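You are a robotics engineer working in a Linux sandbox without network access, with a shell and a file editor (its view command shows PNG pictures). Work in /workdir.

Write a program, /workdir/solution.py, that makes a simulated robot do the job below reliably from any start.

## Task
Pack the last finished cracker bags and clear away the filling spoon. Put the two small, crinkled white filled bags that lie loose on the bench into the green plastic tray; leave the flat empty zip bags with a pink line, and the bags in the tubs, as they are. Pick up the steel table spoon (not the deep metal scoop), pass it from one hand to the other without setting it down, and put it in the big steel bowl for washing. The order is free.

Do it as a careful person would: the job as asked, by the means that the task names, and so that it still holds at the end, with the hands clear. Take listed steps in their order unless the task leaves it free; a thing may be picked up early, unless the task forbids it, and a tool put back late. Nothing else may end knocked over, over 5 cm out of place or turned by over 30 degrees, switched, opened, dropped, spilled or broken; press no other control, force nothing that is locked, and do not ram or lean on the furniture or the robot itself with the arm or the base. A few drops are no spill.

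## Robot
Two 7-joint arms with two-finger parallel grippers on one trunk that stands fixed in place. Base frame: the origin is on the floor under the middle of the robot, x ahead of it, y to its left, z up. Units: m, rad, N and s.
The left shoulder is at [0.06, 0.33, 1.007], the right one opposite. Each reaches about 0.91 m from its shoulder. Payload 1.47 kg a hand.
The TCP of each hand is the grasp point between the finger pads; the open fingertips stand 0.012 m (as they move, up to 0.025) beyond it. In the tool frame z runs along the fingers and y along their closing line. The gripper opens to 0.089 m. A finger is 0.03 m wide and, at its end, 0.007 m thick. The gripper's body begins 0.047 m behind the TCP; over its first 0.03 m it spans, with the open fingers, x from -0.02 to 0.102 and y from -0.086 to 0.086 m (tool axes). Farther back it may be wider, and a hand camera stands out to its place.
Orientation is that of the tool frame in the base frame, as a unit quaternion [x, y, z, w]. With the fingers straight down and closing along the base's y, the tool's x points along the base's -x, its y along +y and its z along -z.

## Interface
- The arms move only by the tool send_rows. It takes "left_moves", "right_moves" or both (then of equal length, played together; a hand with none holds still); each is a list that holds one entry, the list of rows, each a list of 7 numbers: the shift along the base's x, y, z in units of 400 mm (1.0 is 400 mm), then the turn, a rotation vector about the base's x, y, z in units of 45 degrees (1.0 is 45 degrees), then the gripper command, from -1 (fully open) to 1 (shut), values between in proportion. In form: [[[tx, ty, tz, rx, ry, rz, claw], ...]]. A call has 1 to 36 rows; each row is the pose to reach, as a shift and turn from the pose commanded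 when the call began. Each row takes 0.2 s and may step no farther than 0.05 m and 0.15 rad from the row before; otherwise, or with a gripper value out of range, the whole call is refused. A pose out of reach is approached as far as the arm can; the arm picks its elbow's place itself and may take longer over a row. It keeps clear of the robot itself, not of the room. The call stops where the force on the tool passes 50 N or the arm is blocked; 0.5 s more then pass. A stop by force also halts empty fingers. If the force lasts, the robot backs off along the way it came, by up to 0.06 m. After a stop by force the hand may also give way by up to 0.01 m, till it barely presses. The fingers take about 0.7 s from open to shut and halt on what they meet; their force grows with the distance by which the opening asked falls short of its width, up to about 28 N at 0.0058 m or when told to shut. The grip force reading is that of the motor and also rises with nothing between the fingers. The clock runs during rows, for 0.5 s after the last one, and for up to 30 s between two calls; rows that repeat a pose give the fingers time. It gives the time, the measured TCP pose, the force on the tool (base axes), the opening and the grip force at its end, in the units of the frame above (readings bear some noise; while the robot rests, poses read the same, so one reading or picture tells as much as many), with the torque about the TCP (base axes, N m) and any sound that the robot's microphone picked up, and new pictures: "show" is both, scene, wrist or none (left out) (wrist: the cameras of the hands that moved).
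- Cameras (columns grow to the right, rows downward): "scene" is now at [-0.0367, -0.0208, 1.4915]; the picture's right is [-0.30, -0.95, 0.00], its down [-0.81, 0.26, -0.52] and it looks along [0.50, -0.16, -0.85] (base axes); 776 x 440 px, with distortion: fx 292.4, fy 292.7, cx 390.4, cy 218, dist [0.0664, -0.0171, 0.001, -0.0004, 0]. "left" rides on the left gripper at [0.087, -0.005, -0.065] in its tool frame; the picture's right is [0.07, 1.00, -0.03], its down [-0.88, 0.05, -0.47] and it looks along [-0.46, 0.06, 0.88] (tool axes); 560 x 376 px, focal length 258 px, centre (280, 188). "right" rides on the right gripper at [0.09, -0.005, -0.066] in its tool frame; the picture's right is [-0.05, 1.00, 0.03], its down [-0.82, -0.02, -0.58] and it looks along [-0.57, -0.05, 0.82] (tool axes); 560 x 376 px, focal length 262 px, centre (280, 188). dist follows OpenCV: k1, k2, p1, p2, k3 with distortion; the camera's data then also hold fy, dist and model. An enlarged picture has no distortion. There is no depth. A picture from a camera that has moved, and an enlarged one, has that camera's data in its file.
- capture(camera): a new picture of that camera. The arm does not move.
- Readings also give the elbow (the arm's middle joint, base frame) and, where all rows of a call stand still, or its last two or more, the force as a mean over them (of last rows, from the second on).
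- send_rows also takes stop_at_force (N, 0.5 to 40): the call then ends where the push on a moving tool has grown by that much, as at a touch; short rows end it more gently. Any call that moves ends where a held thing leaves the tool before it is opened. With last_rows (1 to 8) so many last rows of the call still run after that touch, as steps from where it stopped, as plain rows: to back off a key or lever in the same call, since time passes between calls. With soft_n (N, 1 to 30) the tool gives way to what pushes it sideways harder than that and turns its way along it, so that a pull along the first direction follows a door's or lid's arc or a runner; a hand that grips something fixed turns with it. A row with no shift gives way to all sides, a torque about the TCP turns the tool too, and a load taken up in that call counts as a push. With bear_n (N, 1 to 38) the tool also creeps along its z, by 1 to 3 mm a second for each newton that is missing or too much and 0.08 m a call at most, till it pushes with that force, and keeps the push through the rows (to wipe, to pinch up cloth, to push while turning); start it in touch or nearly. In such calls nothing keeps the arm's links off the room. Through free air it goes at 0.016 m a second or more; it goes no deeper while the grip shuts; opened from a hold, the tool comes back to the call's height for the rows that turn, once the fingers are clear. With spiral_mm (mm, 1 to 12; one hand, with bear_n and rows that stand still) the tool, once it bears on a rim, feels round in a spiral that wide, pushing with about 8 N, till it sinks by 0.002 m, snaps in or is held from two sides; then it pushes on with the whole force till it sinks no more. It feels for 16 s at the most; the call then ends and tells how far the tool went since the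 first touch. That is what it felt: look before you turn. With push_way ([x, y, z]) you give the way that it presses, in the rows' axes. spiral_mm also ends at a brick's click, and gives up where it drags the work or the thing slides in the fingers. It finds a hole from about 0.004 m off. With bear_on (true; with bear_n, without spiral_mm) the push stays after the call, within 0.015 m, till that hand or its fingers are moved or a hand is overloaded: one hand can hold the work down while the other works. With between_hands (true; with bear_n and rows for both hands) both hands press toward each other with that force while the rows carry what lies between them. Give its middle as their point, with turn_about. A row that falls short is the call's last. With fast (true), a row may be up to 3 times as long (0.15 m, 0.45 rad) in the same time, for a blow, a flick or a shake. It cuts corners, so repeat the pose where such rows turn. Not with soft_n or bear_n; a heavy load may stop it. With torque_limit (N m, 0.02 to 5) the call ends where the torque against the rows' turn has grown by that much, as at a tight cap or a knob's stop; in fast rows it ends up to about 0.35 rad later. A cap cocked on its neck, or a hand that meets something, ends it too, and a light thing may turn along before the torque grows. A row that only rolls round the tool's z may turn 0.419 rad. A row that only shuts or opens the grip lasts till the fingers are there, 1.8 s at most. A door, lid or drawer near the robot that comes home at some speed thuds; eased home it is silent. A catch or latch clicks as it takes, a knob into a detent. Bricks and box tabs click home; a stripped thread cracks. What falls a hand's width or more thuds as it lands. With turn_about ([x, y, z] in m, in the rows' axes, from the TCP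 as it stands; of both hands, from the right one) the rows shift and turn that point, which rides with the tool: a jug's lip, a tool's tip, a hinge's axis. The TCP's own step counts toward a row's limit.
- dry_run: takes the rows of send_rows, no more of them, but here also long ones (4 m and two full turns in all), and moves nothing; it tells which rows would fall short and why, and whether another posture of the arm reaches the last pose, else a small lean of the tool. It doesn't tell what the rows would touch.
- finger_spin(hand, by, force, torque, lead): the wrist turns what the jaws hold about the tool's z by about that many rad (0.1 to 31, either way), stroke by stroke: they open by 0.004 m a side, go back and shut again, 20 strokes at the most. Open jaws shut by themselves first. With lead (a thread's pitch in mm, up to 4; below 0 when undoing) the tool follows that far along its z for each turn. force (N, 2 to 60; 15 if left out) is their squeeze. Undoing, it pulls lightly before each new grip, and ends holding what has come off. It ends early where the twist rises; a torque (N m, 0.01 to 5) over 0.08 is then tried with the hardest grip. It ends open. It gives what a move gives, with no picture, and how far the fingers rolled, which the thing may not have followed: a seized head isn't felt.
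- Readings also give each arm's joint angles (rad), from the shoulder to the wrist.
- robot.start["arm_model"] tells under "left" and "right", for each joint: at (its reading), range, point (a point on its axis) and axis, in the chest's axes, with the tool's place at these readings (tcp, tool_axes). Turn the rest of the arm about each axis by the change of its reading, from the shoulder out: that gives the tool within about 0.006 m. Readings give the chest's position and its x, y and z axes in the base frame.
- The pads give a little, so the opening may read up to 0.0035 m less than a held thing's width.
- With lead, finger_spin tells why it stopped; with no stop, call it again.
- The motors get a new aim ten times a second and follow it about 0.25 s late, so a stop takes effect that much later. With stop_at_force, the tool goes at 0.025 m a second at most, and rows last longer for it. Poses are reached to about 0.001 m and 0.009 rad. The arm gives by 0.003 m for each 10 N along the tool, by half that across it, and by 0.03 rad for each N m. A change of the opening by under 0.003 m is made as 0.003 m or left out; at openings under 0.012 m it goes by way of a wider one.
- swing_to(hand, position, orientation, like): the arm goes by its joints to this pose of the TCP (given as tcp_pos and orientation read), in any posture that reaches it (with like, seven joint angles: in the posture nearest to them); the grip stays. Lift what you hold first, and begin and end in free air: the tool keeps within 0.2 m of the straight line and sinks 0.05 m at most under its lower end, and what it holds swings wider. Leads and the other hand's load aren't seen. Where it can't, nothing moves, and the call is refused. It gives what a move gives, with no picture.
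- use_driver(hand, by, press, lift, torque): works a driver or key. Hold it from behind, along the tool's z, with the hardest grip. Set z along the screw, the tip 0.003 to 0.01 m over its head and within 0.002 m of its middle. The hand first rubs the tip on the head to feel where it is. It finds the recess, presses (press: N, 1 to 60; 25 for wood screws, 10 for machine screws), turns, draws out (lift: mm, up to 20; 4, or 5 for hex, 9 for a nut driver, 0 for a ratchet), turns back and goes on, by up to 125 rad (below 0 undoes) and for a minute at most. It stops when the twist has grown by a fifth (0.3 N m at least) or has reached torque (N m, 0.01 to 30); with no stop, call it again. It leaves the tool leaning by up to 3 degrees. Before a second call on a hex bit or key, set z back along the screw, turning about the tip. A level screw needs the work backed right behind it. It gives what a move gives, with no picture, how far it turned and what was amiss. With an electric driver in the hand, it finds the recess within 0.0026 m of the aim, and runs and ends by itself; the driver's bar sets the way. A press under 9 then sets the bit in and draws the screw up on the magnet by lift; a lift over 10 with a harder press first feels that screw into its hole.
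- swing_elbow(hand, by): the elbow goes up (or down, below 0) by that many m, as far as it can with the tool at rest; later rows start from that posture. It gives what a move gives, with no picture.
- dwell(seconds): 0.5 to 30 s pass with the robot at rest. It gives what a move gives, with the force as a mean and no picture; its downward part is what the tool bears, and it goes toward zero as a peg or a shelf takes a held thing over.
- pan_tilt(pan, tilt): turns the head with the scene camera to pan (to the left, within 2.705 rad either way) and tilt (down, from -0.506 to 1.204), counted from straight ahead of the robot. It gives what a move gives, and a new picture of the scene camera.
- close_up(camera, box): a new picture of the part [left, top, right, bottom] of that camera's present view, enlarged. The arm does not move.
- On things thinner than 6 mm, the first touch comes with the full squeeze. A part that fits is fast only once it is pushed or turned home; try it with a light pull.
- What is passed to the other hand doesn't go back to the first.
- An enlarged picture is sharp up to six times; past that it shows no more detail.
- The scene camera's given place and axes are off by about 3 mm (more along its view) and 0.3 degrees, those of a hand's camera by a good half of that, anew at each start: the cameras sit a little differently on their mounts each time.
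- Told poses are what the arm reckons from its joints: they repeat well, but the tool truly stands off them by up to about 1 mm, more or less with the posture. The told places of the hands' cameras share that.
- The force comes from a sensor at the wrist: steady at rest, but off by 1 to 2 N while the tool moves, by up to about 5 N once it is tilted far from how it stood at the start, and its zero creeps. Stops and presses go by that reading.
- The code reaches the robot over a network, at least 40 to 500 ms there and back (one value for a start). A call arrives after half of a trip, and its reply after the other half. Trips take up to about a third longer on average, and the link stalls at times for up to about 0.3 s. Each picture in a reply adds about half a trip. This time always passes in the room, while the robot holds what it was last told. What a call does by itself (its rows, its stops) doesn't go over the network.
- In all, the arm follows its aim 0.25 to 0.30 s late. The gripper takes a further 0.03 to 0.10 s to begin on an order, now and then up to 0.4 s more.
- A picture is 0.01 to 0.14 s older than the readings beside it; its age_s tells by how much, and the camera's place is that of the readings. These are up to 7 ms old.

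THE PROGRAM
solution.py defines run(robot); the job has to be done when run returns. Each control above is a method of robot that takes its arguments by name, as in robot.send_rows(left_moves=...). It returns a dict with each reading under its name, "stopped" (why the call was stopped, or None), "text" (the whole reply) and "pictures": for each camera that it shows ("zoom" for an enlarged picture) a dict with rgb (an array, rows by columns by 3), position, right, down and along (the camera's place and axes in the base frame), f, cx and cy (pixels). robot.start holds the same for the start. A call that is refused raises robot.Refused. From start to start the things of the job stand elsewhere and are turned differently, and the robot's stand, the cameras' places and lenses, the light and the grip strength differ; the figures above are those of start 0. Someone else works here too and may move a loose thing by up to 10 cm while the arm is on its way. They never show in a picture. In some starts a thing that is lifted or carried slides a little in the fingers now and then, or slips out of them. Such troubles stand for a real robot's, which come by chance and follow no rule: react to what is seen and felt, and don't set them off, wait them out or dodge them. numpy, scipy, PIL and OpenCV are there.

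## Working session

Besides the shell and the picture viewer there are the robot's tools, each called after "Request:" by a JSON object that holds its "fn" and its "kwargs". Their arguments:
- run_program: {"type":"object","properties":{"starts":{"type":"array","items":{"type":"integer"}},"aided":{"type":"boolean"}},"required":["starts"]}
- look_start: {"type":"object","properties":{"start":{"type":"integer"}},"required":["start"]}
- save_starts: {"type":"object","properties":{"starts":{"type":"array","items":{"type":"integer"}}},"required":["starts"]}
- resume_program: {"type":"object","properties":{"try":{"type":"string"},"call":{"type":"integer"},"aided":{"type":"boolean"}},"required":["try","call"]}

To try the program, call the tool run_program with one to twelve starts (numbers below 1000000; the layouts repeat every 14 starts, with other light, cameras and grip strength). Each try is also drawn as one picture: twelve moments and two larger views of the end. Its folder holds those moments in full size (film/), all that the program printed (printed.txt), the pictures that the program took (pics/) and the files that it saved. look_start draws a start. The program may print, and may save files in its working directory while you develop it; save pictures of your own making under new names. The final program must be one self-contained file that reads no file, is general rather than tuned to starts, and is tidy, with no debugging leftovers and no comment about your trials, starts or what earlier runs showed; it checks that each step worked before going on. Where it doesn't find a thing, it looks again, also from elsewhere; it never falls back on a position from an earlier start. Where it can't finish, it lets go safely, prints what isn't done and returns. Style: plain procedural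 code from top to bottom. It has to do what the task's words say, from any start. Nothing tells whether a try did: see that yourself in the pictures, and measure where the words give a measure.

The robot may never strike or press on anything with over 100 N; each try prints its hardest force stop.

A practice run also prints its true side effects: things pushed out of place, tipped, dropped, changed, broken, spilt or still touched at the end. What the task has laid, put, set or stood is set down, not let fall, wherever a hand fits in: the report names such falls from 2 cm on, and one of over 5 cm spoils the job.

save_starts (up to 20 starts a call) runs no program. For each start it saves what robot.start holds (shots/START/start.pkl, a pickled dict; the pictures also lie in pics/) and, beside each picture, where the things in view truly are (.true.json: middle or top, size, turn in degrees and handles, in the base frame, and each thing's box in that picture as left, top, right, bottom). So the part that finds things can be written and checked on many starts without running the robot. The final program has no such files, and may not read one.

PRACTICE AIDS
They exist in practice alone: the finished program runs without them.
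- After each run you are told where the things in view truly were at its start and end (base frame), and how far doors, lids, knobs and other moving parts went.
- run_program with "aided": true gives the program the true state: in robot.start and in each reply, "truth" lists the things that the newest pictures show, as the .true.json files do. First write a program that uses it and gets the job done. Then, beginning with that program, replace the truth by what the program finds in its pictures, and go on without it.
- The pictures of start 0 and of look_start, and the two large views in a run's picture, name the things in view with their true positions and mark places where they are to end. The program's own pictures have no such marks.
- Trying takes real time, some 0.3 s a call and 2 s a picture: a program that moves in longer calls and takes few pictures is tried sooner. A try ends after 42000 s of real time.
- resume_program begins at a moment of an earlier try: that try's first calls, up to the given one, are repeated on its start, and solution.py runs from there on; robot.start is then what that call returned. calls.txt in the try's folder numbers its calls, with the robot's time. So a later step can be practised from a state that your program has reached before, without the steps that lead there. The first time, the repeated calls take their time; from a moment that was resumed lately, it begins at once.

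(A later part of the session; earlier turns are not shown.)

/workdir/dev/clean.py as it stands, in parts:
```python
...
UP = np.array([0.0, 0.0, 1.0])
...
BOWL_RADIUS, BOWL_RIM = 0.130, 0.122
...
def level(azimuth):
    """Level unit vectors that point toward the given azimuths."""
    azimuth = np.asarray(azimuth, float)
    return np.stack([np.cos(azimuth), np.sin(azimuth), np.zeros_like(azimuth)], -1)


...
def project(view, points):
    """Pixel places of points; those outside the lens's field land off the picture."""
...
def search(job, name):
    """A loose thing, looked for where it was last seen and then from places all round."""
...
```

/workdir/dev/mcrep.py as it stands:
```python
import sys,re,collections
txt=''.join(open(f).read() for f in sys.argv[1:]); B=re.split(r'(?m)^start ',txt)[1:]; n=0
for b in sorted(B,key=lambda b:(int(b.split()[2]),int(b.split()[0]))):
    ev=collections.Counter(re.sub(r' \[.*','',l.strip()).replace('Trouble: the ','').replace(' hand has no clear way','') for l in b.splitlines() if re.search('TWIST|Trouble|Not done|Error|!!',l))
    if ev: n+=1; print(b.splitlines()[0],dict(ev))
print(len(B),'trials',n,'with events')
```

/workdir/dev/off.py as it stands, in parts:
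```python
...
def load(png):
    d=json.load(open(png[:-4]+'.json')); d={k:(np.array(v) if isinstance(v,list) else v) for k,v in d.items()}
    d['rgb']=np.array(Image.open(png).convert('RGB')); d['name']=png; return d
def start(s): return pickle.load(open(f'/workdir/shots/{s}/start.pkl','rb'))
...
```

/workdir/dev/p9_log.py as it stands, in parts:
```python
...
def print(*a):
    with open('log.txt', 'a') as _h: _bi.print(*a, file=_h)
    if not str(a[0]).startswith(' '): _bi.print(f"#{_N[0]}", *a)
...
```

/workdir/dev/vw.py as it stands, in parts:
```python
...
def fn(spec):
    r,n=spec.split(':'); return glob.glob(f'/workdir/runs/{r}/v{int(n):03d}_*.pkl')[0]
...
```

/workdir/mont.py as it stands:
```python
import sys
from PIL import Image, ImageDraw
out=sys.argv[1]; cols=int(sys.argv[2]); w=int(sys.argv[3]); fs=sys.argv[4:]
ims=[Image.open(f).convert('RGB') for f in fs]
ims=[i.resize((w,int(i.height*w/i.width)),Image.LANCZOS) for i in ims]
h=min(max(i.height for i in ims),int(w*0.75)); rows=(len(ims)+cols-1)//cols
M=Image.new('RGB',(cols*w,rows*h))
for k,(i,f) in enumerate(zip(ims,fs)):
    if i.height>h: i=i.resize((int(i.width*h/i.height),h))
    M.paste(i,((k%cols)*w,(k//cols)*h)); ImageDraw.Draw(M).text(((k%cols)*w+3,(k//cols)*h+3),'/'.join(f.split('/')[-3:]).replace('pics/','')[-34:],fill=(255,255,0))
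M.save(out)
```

View /workdir/runs/040_start280003/film.png

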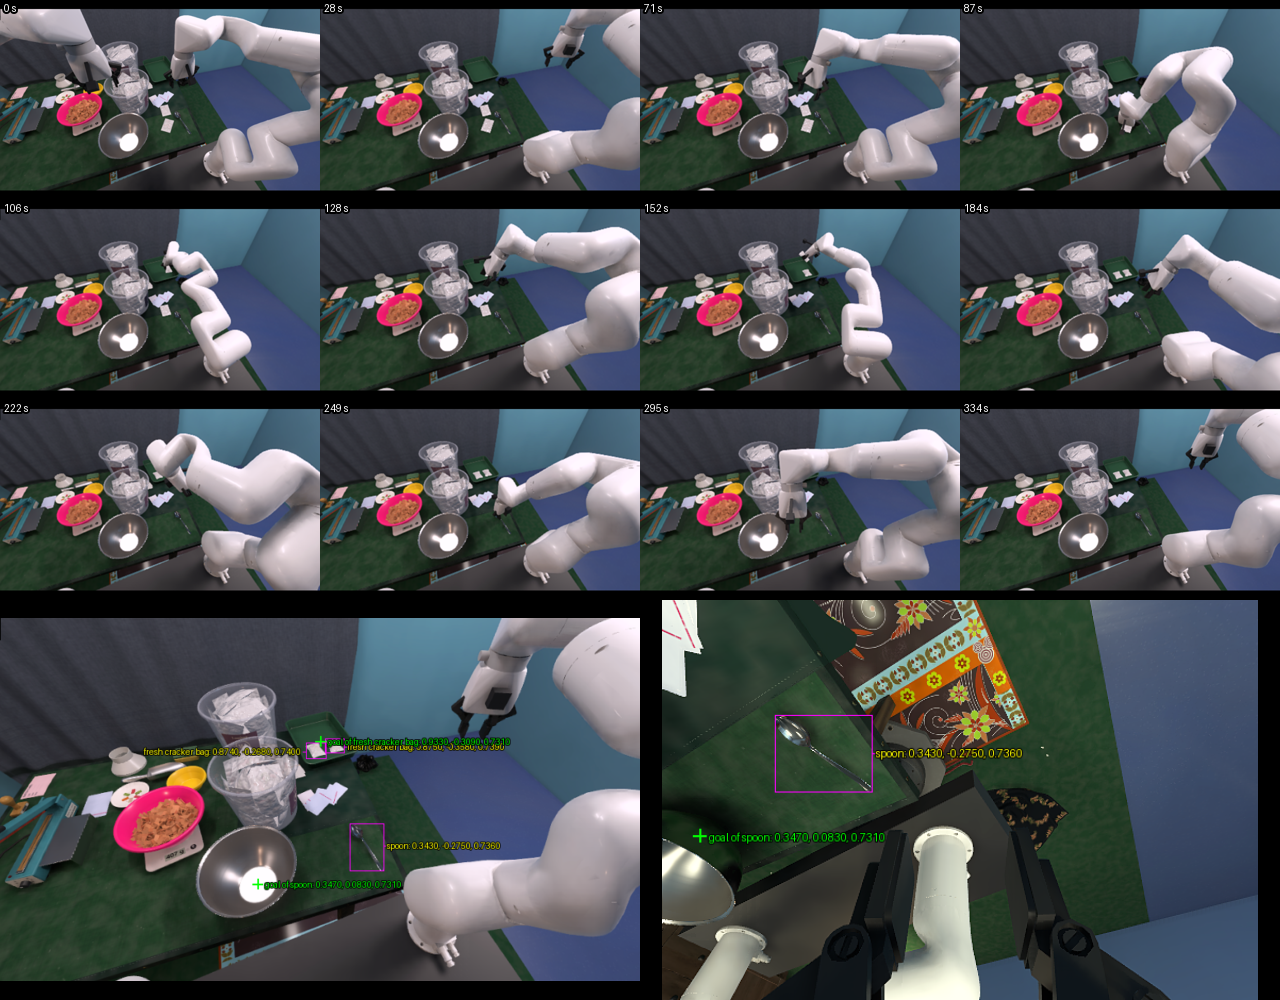

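```bash
cd /workdir/dev; ls ../runs/040_start280003/pics | grep png | tr '\n' ' '; cut -c1-110 ../runs/040_start280003/calls.txt | sed -n 58,130p; cat mont.py; cat vw.py; cat off.py
```

```text
000_left.png 000_right.png 000_scene.png 006_right.png 008_right.png 013_left.png 019_right.png 023_right.png 025_right.png 030_right.png 034_right.png 037_right.png 048_right.png 050_right.png 054_right.png 057_right.png 062_right.png 065_right.png 069_right.png 079_right.png 081_right.png 086_right.png 089_right.png 092_right.png 095_right.png 098_right.png 102_right.png 104_right.png 107_right.png 111_right.png 113_right.png 118_right.png 120_right.png 128_right.png 133_right.png 135_right.png 137_right.png 140_right.png 143_right.png 146_right.png 149_right.png 151_right.png 155_right.png 58 170.7 s send_rows
59 172.8 s send_rows
60 173.2 s capture
61 178.9 s send_rows
62 179.2 s capture
63 183.6 s send_rows
64 187.4 s send_rows
65 189.4 s swing_to
66 189.7 s capture
67 195.1 s send_rows
68 195.4 s capture
69 199.1 s send_rows
70 202.8 s send_rows
71 203.2 s capture
72 208.3 s send_rows
73 208.6 s capture
74 212.1 s send_rows
75 215.9 s send_rows
76 216.2 s capture
77 221.9 s send_rows
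78 224.0 s swing_to
79 224.4 s capture
80 229.3 s send_rows
81 229.7 s capture
82 235.9 s send_rows
83 236.3 s capture
84 239.8 s send_rows
85 243.0 s send_rows
86 244.8 s swing_to
87 245.2 s capture
88 248.3 s send_rows
89 248.7 s capture
90 251.8 s send_rows
91 255.2 s send_rows
92 256.3 s send_rows
93 256.6 s capture
94 258.5 s send_rows
95 258.9 s capture
96 261.1 s send_rows
97 263.2 s send_rows
98 264.9 s send_rows
99 266.8 s send_rows
100 270.5 s send_rows
101 272.3 s swing_to
102 272.6 s capture
103 276.4 s send_rows
104 280.2 s send_rows
105 282.0 s swing_to
106 282.3 s capture
107 289.4 s send_rows
108 289.7 s capture
109 294.6 s send_rows
110 295.0 s capture
111 301.9 s send_rows
112 302.2 s capture
113 305.8 s send_rows
114 308.5 s send_rows
115 308.8 s capture
116 312.8 s send_rows
117 313.1 s capture
118 316.6 s send_rows
119 318.9 s send_rows
120 319.2 s capture
121 323.2 s send_rows
122 323.5 s capture
123 327.1 s send_rows
124 329.4 s send_rows
125 329.7 s capture
126 334.1 s send_rows
import sys,glob,numpy as np,cv2
from PIL import Image
out=[]
for f in sys.argv[1:]:
    im=cv2.resize(np.array(Image.open(f).convert('RGB')),(560,376)).copy(); cv2.putText(im,f.split('runs/')[-1],(4,14),0,0.45,(255,255,0)); out.append(im)
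while len(out)%3: out.append(out[0]*0)
Image.fromarray(np.vstack([np.hstack(out[i:i+3]) for i in range(0,len(out),3)])).save('/tmp/m.png')
import sys,glob,pickle,numpy as np,cv2
from PIL import Image
exec(open('/workdir/dev/clean.py').read())
def loadv(f):
    d=pickle.load(open(f,'rb')); job=d['job']; return job,make_view(job,d['picture']),d
def fn(spec):
    r,n=spec.split(':'); return glob.glob(f'/workdir/runs/{r}/v{int(n):03d}_*.pkl')[0]
if __name__=='__main__':
    out=[]; plain='-p' in sys.argv; run=None
    for a in sys.argv[1:]:
        if a=='-p': continue
        if not a.isdigit(): run=a; continue
        job,v,d=loadv(fn(f'{run}:{a}'))
        im=v['rgb'] if plain else np.hstack([v['rgb'],(np.dstack([v['pink'],v['green'],v['white']])*255*(0.3+0.7*v['seen'][...,None])).astype(np.uint8)])
        im=cv2.resize(im,(560 if plain else 840,376 if plain else 282),interpolation=cv2.INTER_AREA).copy(); cv2.putText(im,f'{run}:{a}',(4,14),0,0.45,(255,255,0)); out.append(im)
    c=3 if plain else 2
    while len(out)%c: out.append(out[0]*0)
    Image.fromarray(np.vstack([np.hstack(out[i:i+c]) for i in range(0,len(out),c)])).save('/tmp/m.png')
import json,glob,os,pickle,numpy as np,cv2
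from PIL import Image
from base import project
def load(png):
    d=json.load(open(png[:-4]+'.json')); d={k:(np.array(v) if isinstance(v,list) else v) for k,v in d.items()}
    d['rgb']=np.array(Image.open(png).convert('RGB')); d['name']=png; return d
def start(s): return pickle.load(open(f'/workdir/shots/{s}/start.pkl','rb'))
def truth(s):
    out={}
    for c in ['scene','left','right']:
        for t in json.load(open(f'/workdir/shots/{s}/pics/000_{c}.true.json'))['things']:
            out[(t['name'],tuple(t.get('centre',t.get('top'))))]=t
    return list(out.values())
def ortho(pic,z,x0,y0,n,res,img=None):
    X,Y=np.meshgrid(x0+np.arange(n)*res,y0+np.arange(n)*res)
    uv=project(pic,np.stack([X,Y,np.full_like(X,z)],-1)).astype(np.float32)
    return cv2.remap(pic['rgb'] if img is None else img,uv[...,0],uv[...,1],cv2.INTER_LINEAR)
def save(a,f='/tmp/m.png'): Image.fromarray(a).save(f)
```

```bash
cd /workdir/dev; R=../runs/040_start280003/pics; python mont.py $(for n in 086 089 092 095 098 102 104 107 111; do echo $R/${n}_right.png; done); cp /tmp/m.png /tmp/m1.png; python mont.py $(for n in 113 118 120 128 133 135 137 140 143; do echo $R/${n}_right.png; done); cat $R/089_right.json; python mcrep.py /tmp/mc3?.txt
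```

```text
{"position": [0.3598, -0.2313, 1.1445], "right": [0.9807, -0.1951, 0.0078], "down": [-0.1951, -0.9763, 0.0936], "along": [-0.0106, -0.0933, -0.9956], "f": 275.4, "cx": 280.0, "cy": 188.0, "age_s": 0.05}406 layout 0 spoon 2 {'TWIST right to a viewpoint': 1}
448 layout 0 bag 2 {'TWIST right to a viewpoint': 1}
476 layout 0 plain 2 {'TWIST right to a viewpoint': 1}
532 layout 0 plain 2 {'TWIST right to a viewpoint': 1}
454 layout 6 spoon 2 {'TWIST right to a viewpoint': 1}
483 layout 7 plain 2 {'TWIST right to a viewpoint': 2}
497 layout 7 spoon 2 {'TWIST right to a viewpoint': 2}
471 layout 9 spoon 2 {'TWIST right to a viewpoint': 1}
485 layout 9 spoon 2 {'TWIST right to a viewpoint': 1}
499 layout 9 spoon 2 {'TWIST right to a viewpoint': 1}
513 layout 9 plain 2 {'TWIST right to a viewpoint': 1}
527 layout 9 bag 2 {'right to the bag.': 12, 'TWIST right to a viewpoint': 1, 'Not done: the two bags were not both seen to be in the tray.': 1}
541 layout 9 plain 2 {'TWIST right to a viewpoint': 1}
146 trials 13 with events
```

View /tmp/m1.png

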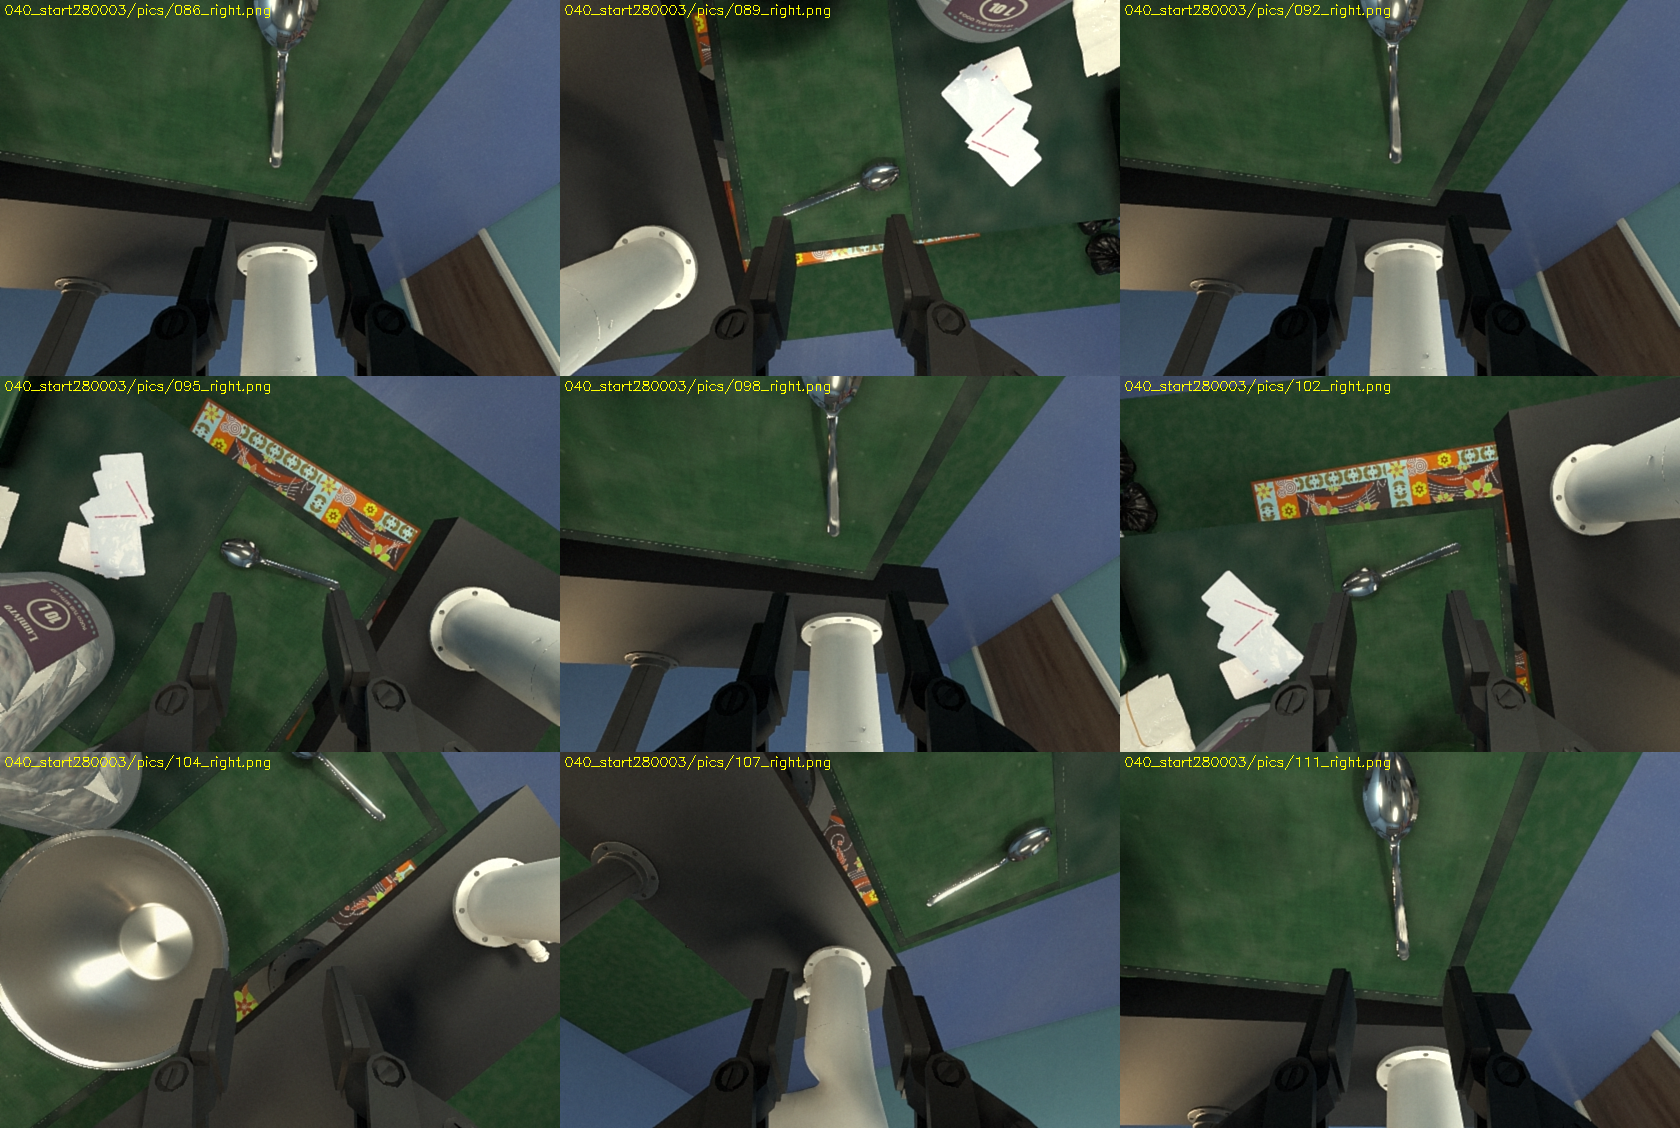

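View /tmp/m.png

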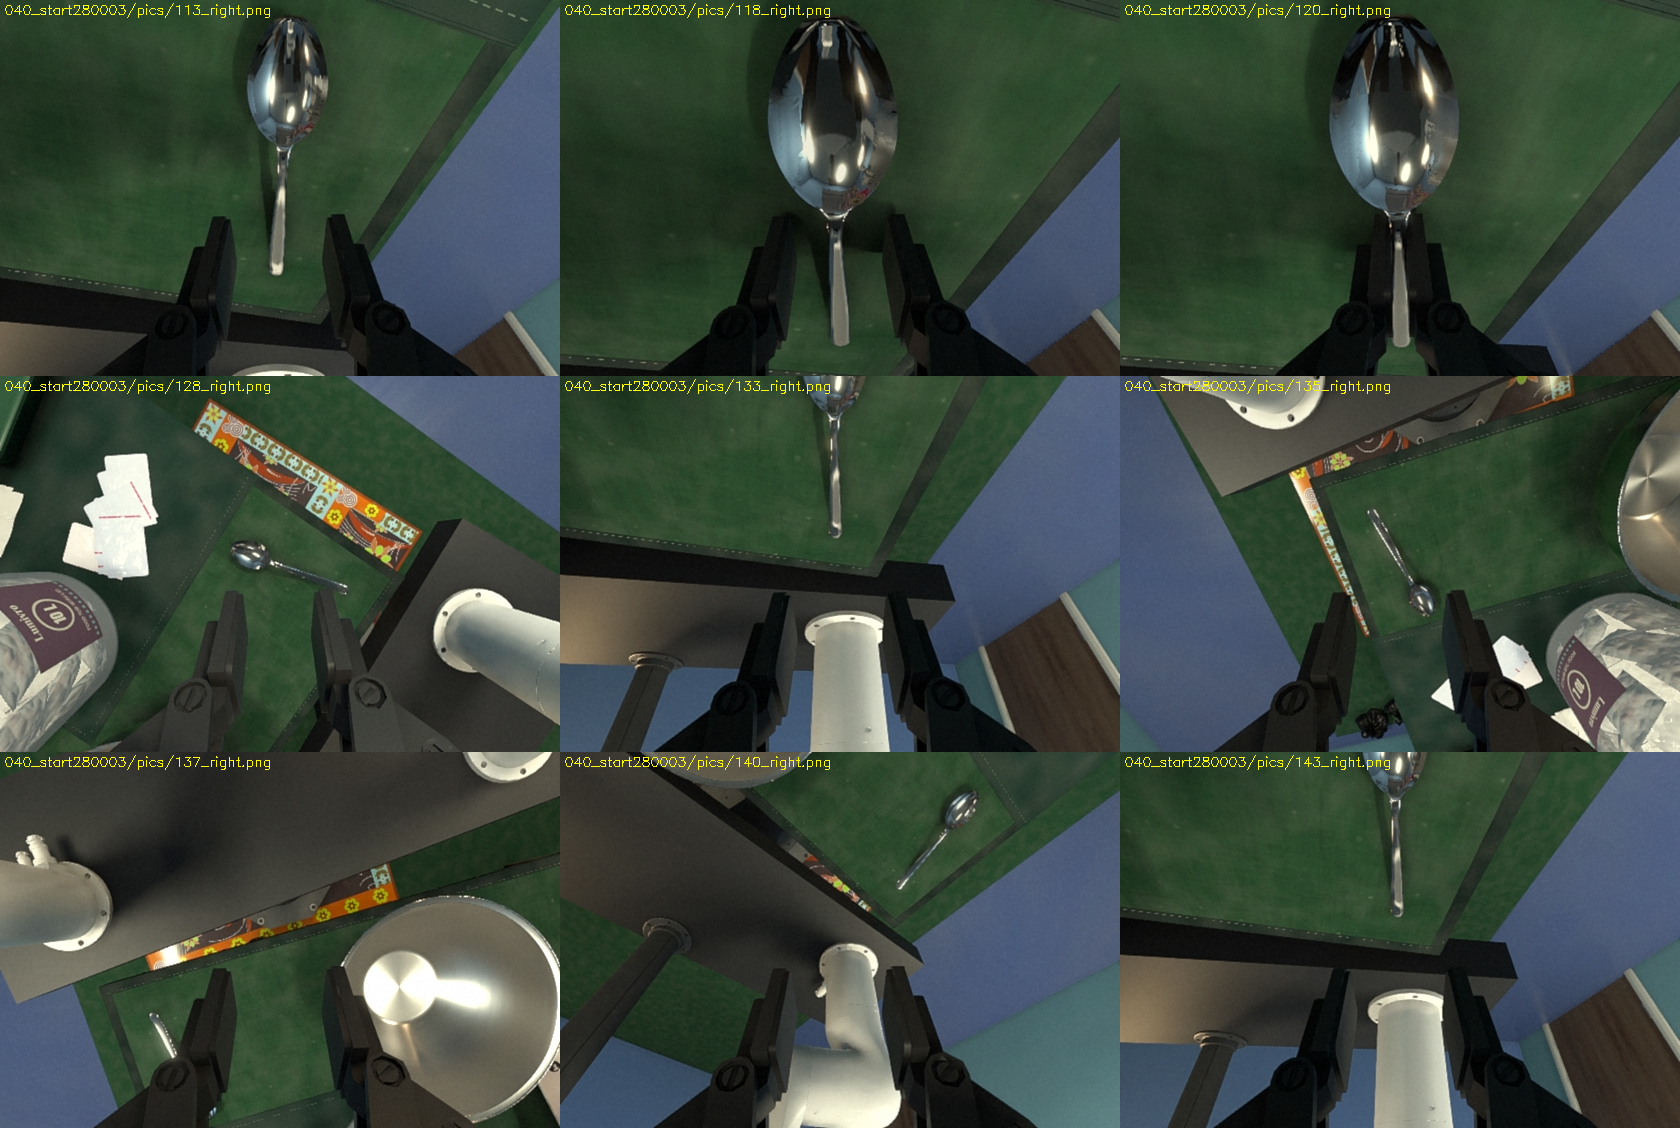

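```bash
cd /workdir/dev; export OMP_NUM_THREADS=1 OPENBLAS_NUM_THREADS=1; python - <<'E'
import glob,os,pickle,numpy as np,json
from scipy.spatial.transform import Rotation
rows={'left':[],'right':[]}
for d in glob.glob('../shots/*'):
    st=pickle.load(open(d+'/start.pkl','rb'))
    for h in rows:
        R=Rotation.from_quat(st[h+'_orientation']).as_matrix(); p=st['pictures'][h]
        lens=(np.array(p['position'])-st[h+'_tcp_pos'])@R; al=np.array(p['along'])@R; top=(np.array(p['along'])-np.array(p['down'])*p['cy']/p['f'])@R
        rows[h].append([*lens,np.degrees(np.arctan2(-al[0],al[2])),p['f'],np.degrees(np.arctan2(top[0],top[2])),lens[0]+(0.147-lens[2])*top[0]/top[2],lens[0]+(0.072-lens[2])*top[0]/top[2],lens[0]+(0.012-lens[2])*top[0]/top[2]])
np.set_printoptions(precision=3,suppress=True,linewidth=150)
for h in rows: print(h,len(rows[h])); print(np.percentile(rows[h],[0,1,10,50,90,100],axis=0))
E
python mcrep.py /tmp/mc3?.txt | tail -3; SRC=/tmp/v3.py python mc.py -v 476 | cut -c1-200 | head -30 | grep -B4 -A6 TWIST;  SRC=/tmp/v2.py python mc.py -v 476 | cut -c1-200 | head -12
```

```text
left 174
[[  0.082  -0.005  -0.07   26.158 248.1    -4.936   0.07    0.075   0.079]
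 [  0.082  -0.005  -0.069  26.343 248.3    -3.769   0.072   0.077   0.081]
 [  0.084  -0.004  -0.069  26.976 254.75   -1.398   0.081   0.084   0.085]
 [  0.089   0.001  -0.066  30.709 278.      2.927   0.1     0.096   0.093]
 [  0.092   0.005  -0.063  35.384 307.16    7.609   0.116   0.107   0.099]
 [  0.095   0.007  -0.062  36.146 313.3    10.642   0.127   0.115   0.106]]
right 174
[[  0.081  -0.005  -0.071  26.164 247.7    -4.763   0.071   0.075   0.078]
 [  0.082  -0.004  -0.07   26.357 247.873  -3.944   0.072   0.076   0.08 ]
 [  0.084  -0.003  -0.07   27.162 253.8    -2.108   0.081   0.083   0.085]
 [  0.088   0.002  -0.067  31.292 275.1     3.26    0.101   0.096   0.092]
 [  0.092   0.006  -0.064  35.161 301.      7.848   0.118   0.107   0.1  ]
 [  0.093   0.007  -0.063  36.219 314.4     9.536   0.128   0.116   0.106]]
527 layout 9 bag 2 {'right to the bag.': 12, 'TWIST right to a viewpoint': 1, 'Not done: the two bags were not both seen to be in the tray.': 1}
541 layout 9 plain 2 {'TWIST right to a viewpoint': 1}
168 trials 14 with events
        swing [-0.0, -0.0, 0.0, -0.0, -0.0, 0.0, 0.0] stray [-0.0, 0.0, -0.0] 0.0
        swing [-0.0, -0.0, 0.0, -0.0, -0.0, 0.0, 0.0] stray [-0.0, 0.0, -0.0] 0.0
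        swing [-0.1, -0.1, 0.2, -0.0, -0.1, 0.0, 0.1] stray [-0.0, 0.001, -0.001] 0.003
        swing [0.0, 0.0, -0.0, 0.0, 0.0, -0.0, -0.0] stray [-0.0, 0.0, -0.0] 0.0
  TWIST right to a viewpoint [2.5, -0.9, -2.0, -0.0, -0.7, 0.0, 0.3]
      right to a viewpoint [0.618, -0.017, 1.24] z [0.3, 0.4, -0.9] q [2.9, -0.6, -2.0, 0.9, -0.4, 1.4, -0.4] rank 0 gap [0.207]
        swing [0.1, -0.1, -0.1, 0.0, -0.1, -0.1, 0.1] stray [-0.001, -0.0, 0.001] 0.001
        swing [0.0, -0.0, -0.0, 0.0, -0.0, -0.0, 0.0] stray [-0.0, -0.0, 0.0] 0.0
        swing [-0.5, -0.3, 1.0, -0.0, -1.1, 0.0, 0.5] stray [-0.0, -0.022, -0.054] 0.119
      right to a viewpoint [0.802, -0.117, 1.048] z [0.7, -0.2, -0.7] q [0.5, 0.7, -0.1, 1.1, -0.6, 0.8, 1.1] rank 0 gap [0.081]
        swing [-0.7, 0.1, 0.5, 0.0, 0.2, -0.0, -0.2] stray [-0.003, 0.002, 0.007] 0.015
start 476 layout 0 plain 2
      left to its resting place [0.355, 0.536, 1.127] z [0.0, -0.0, -1.0] q [-0.2, -0.4, -0.3, 2.0, -0.1, 1.6, 0.0] rank 0 gap [0.12]
        swing [-1.3, 0.1, 1.1, -0.0, 0.2, 0.0, -0.2] stray [-0.007, -0.001, 0.018] 0.043
      right to a viewpoint [0.618, -0.017, 1.24] z [0.3, 0.4, -0.9] q [0.4, 0.4, -0.0, 0.9, 0.3, 1.4, -0.6] rank 0 gap [0.207]
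      right to a viewpoint [0.822, -0.258, 1.048] z [0.4, 0.6, -0.7] q [-0.1, 0.9, -0.0, 0.8, 0.8, 1.2, -1.3] rank 0 gap [0.216]
      right to its resting place [0.355, -0.537, 1.127] z [-0.0, -0.0, -1.0] q [-0.2, -0.4, -0.3, 2.0, -0.1, 1.6, 0.1] rank 0 gap [0.12]
        swing [-0.7, 0.1, 0.6, -0.0, 0.2, 0.1, -0.2] stray [-0.002, 0.001, 0.007] 0.017
      left to a viewpoint [0.432, 0.193, 1.068] z [-0.1, -0.5, -0.9] q [0.1, -0.3, -0.0, 2.1, 0.5, 1.4, -1.8] rank 0 gap [0.062]
      left to its resting place [0.355, 0.536, 1.127] z [0.0, -0.0, -1.0] q [-0.7, -0.4, 0.1, 2.0, 0.0, 1.6, -0.1] rank 0 gap [0.119]
      right to a viewpoint [0.516, -0.033, 1.035] z [0.5, 0.2, -0.9] q [0.2, -0.1, 0.4, 2.2, -0.2, 0.6, 0.4] rank 0 gap [0.048]
      right to the bag [0.535, -0.051, 0.889] z [-0.0, -0.0, -1.0] q [0.2, 0.4, 0.3, 1.8, -0.1, 1.0, 0.6] rank 0 gap [0.014]
      right to the bag [0.544, -0.045, 0.808] z [-0.0, -0.0, -1.0] q [0.3, 0.5, 0.3, 1.8, -0.2, 0.8, 0.7] rank 0 gap [0.012]
```

Request:
{"fn": "save_starts", "kwargs": {"starts": [280003]}}

```text
shots/280003: start.pkl, pics/000_scene.true.json, pics/000_right.true.json, pics/000_left.true.json
```

```bash
cd /workdir/dev; export OMP_NUM_THREADS=1 OPENBLAS_NUM_THREADS=1; cat > /tmp/bv.py <<'E'
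import sys; sys.path.insert(0,'/workdir/dev')
from vw import *
import re
out=[]
for r in sorted(glob.glob('/workdir/runs/0[23]*/log.txt')):
    L=open(r).read().splitlines()
    idx=[i for i,l in enumerate(L) if 'capture' in l and 'look<lay_in_bowl' in l]
    if len(idx)<2: continue
    i=idx[-2]; n=int(re.search(r'#(\d+)',L[i]).group(1))
    sc=[l for l in L[i:i+6] if 'fit_rim' in l]; ne=[l for l in L[i:] if 'new_edges' in l]
    try: d=pickle.load(open(fn(r.split('/')[3]+':%d'%n),'rb'))
    except Exception: continue
    p=d['picture']; v={'fy':p['f'],'dist':np.zeros(5),**p}; b=d['job']['bowl']['place']
    px=project(v,b+0.03*UP); rim=project(v,b+BOWL_RIM*UP+0.13*level(np.linspace(0,6.28,60)))
    ins=((rim>0)&(rim<[560,376])).all(1).mean()
    out.append((round(float(px[1])),r.split('/')[3],len(idx),round(ins,2),sc[0].split('(')[2].split(',')[0] if sc else None,ne[0].split()[-1] if ne else None))
for o in sorted(out)[:22]: print(o)
print(len(out),sorted(out)[-1]); print(sorted(out,key=lambda o:float(o[5] or 9))[:6])
E
python /tmp/bv.py
```

```text
(67, '034_start420039', 2, np.float64(0.77), None, '0.0028')
(76, '038_start140006', 2, np.float64(0.8), '0.29', '0.00067')
(79, '022_start151', 2, np.float64(0.8), None, '0.00473')
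(81, '034_start850009', 2, np.float64(0.82), '0.37', '0.00229')
(84, '020_start122', 2, np.float64(0.83), None, '0.00503')
(84, '020_start66', 2, np.float64(0.8), None, '0.00108')
(86, '020_start51', 2, np.float64(0.8), '0.32', '0.00092')
(87, '022_start136', 2, np.float64(0.83), None, '0.00129')
(93, '022_start63', 2, np.float64(0.83), '0.33', '0.00136')
(93, '022_start64', 2, np.float64(0.87), '0.31', '0.00104')
(93, '022_start69', 2, np.float64(0.83), '0.39', '0.00216')
(95, '020_start109', 2, np.float64(0.83), None, '0.00459')
(98, '022_start97', 2, np.float64(0.87), '0.38', '0.00214')
(99, '038_start140013', 2, np.float64(0.87), '0.39', '0.0019')
(100, '020_start50', 2, np.float64(0.85), '0.33', '0.00087')
(102, '022_start57', 2, np.float64(0.92), '0.35', '0.00151')
(102, '034_start20015', 2, np.float64(0.93), '0.4', '0.00124')
(102, '037_start90023', 2, np.float64(0.88), '0.32', '0.00097')
(103, '020_start34', 2, np.float64(0.88), '0.32', '0.00072')
(104, '034_start31034', 2, np.float64(0.93), None, '0.00164')
(106, '038_start140010', 2, np.float64(0.97), None, '0.00507')
(107, '034_start850023', 2, np.float64(0.88), '0.38', '0.00178')
51 (172, '034_start7002', 2, np.float64(1.0), '0.4', '0.00206')
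[(119, '038_start140005', 2, np.float64(1.0), '0.4', '0.00047'), (120, '022_start65', 2, np.float64(1.0), '0.37', '0.00054'), (130, '038_start140012', 2, np.float64(1.0), '0.36', '0.00057'), (76, '038_start140006', 2, np.float64(0.8), '0.29', '0.00067'), (103, '020_start34', 2, np.float64(0.88), '0.32', '0.00072'), (161, '038_start140009', 2, np.float64(1.0), '0.37', '0.00074')]
```

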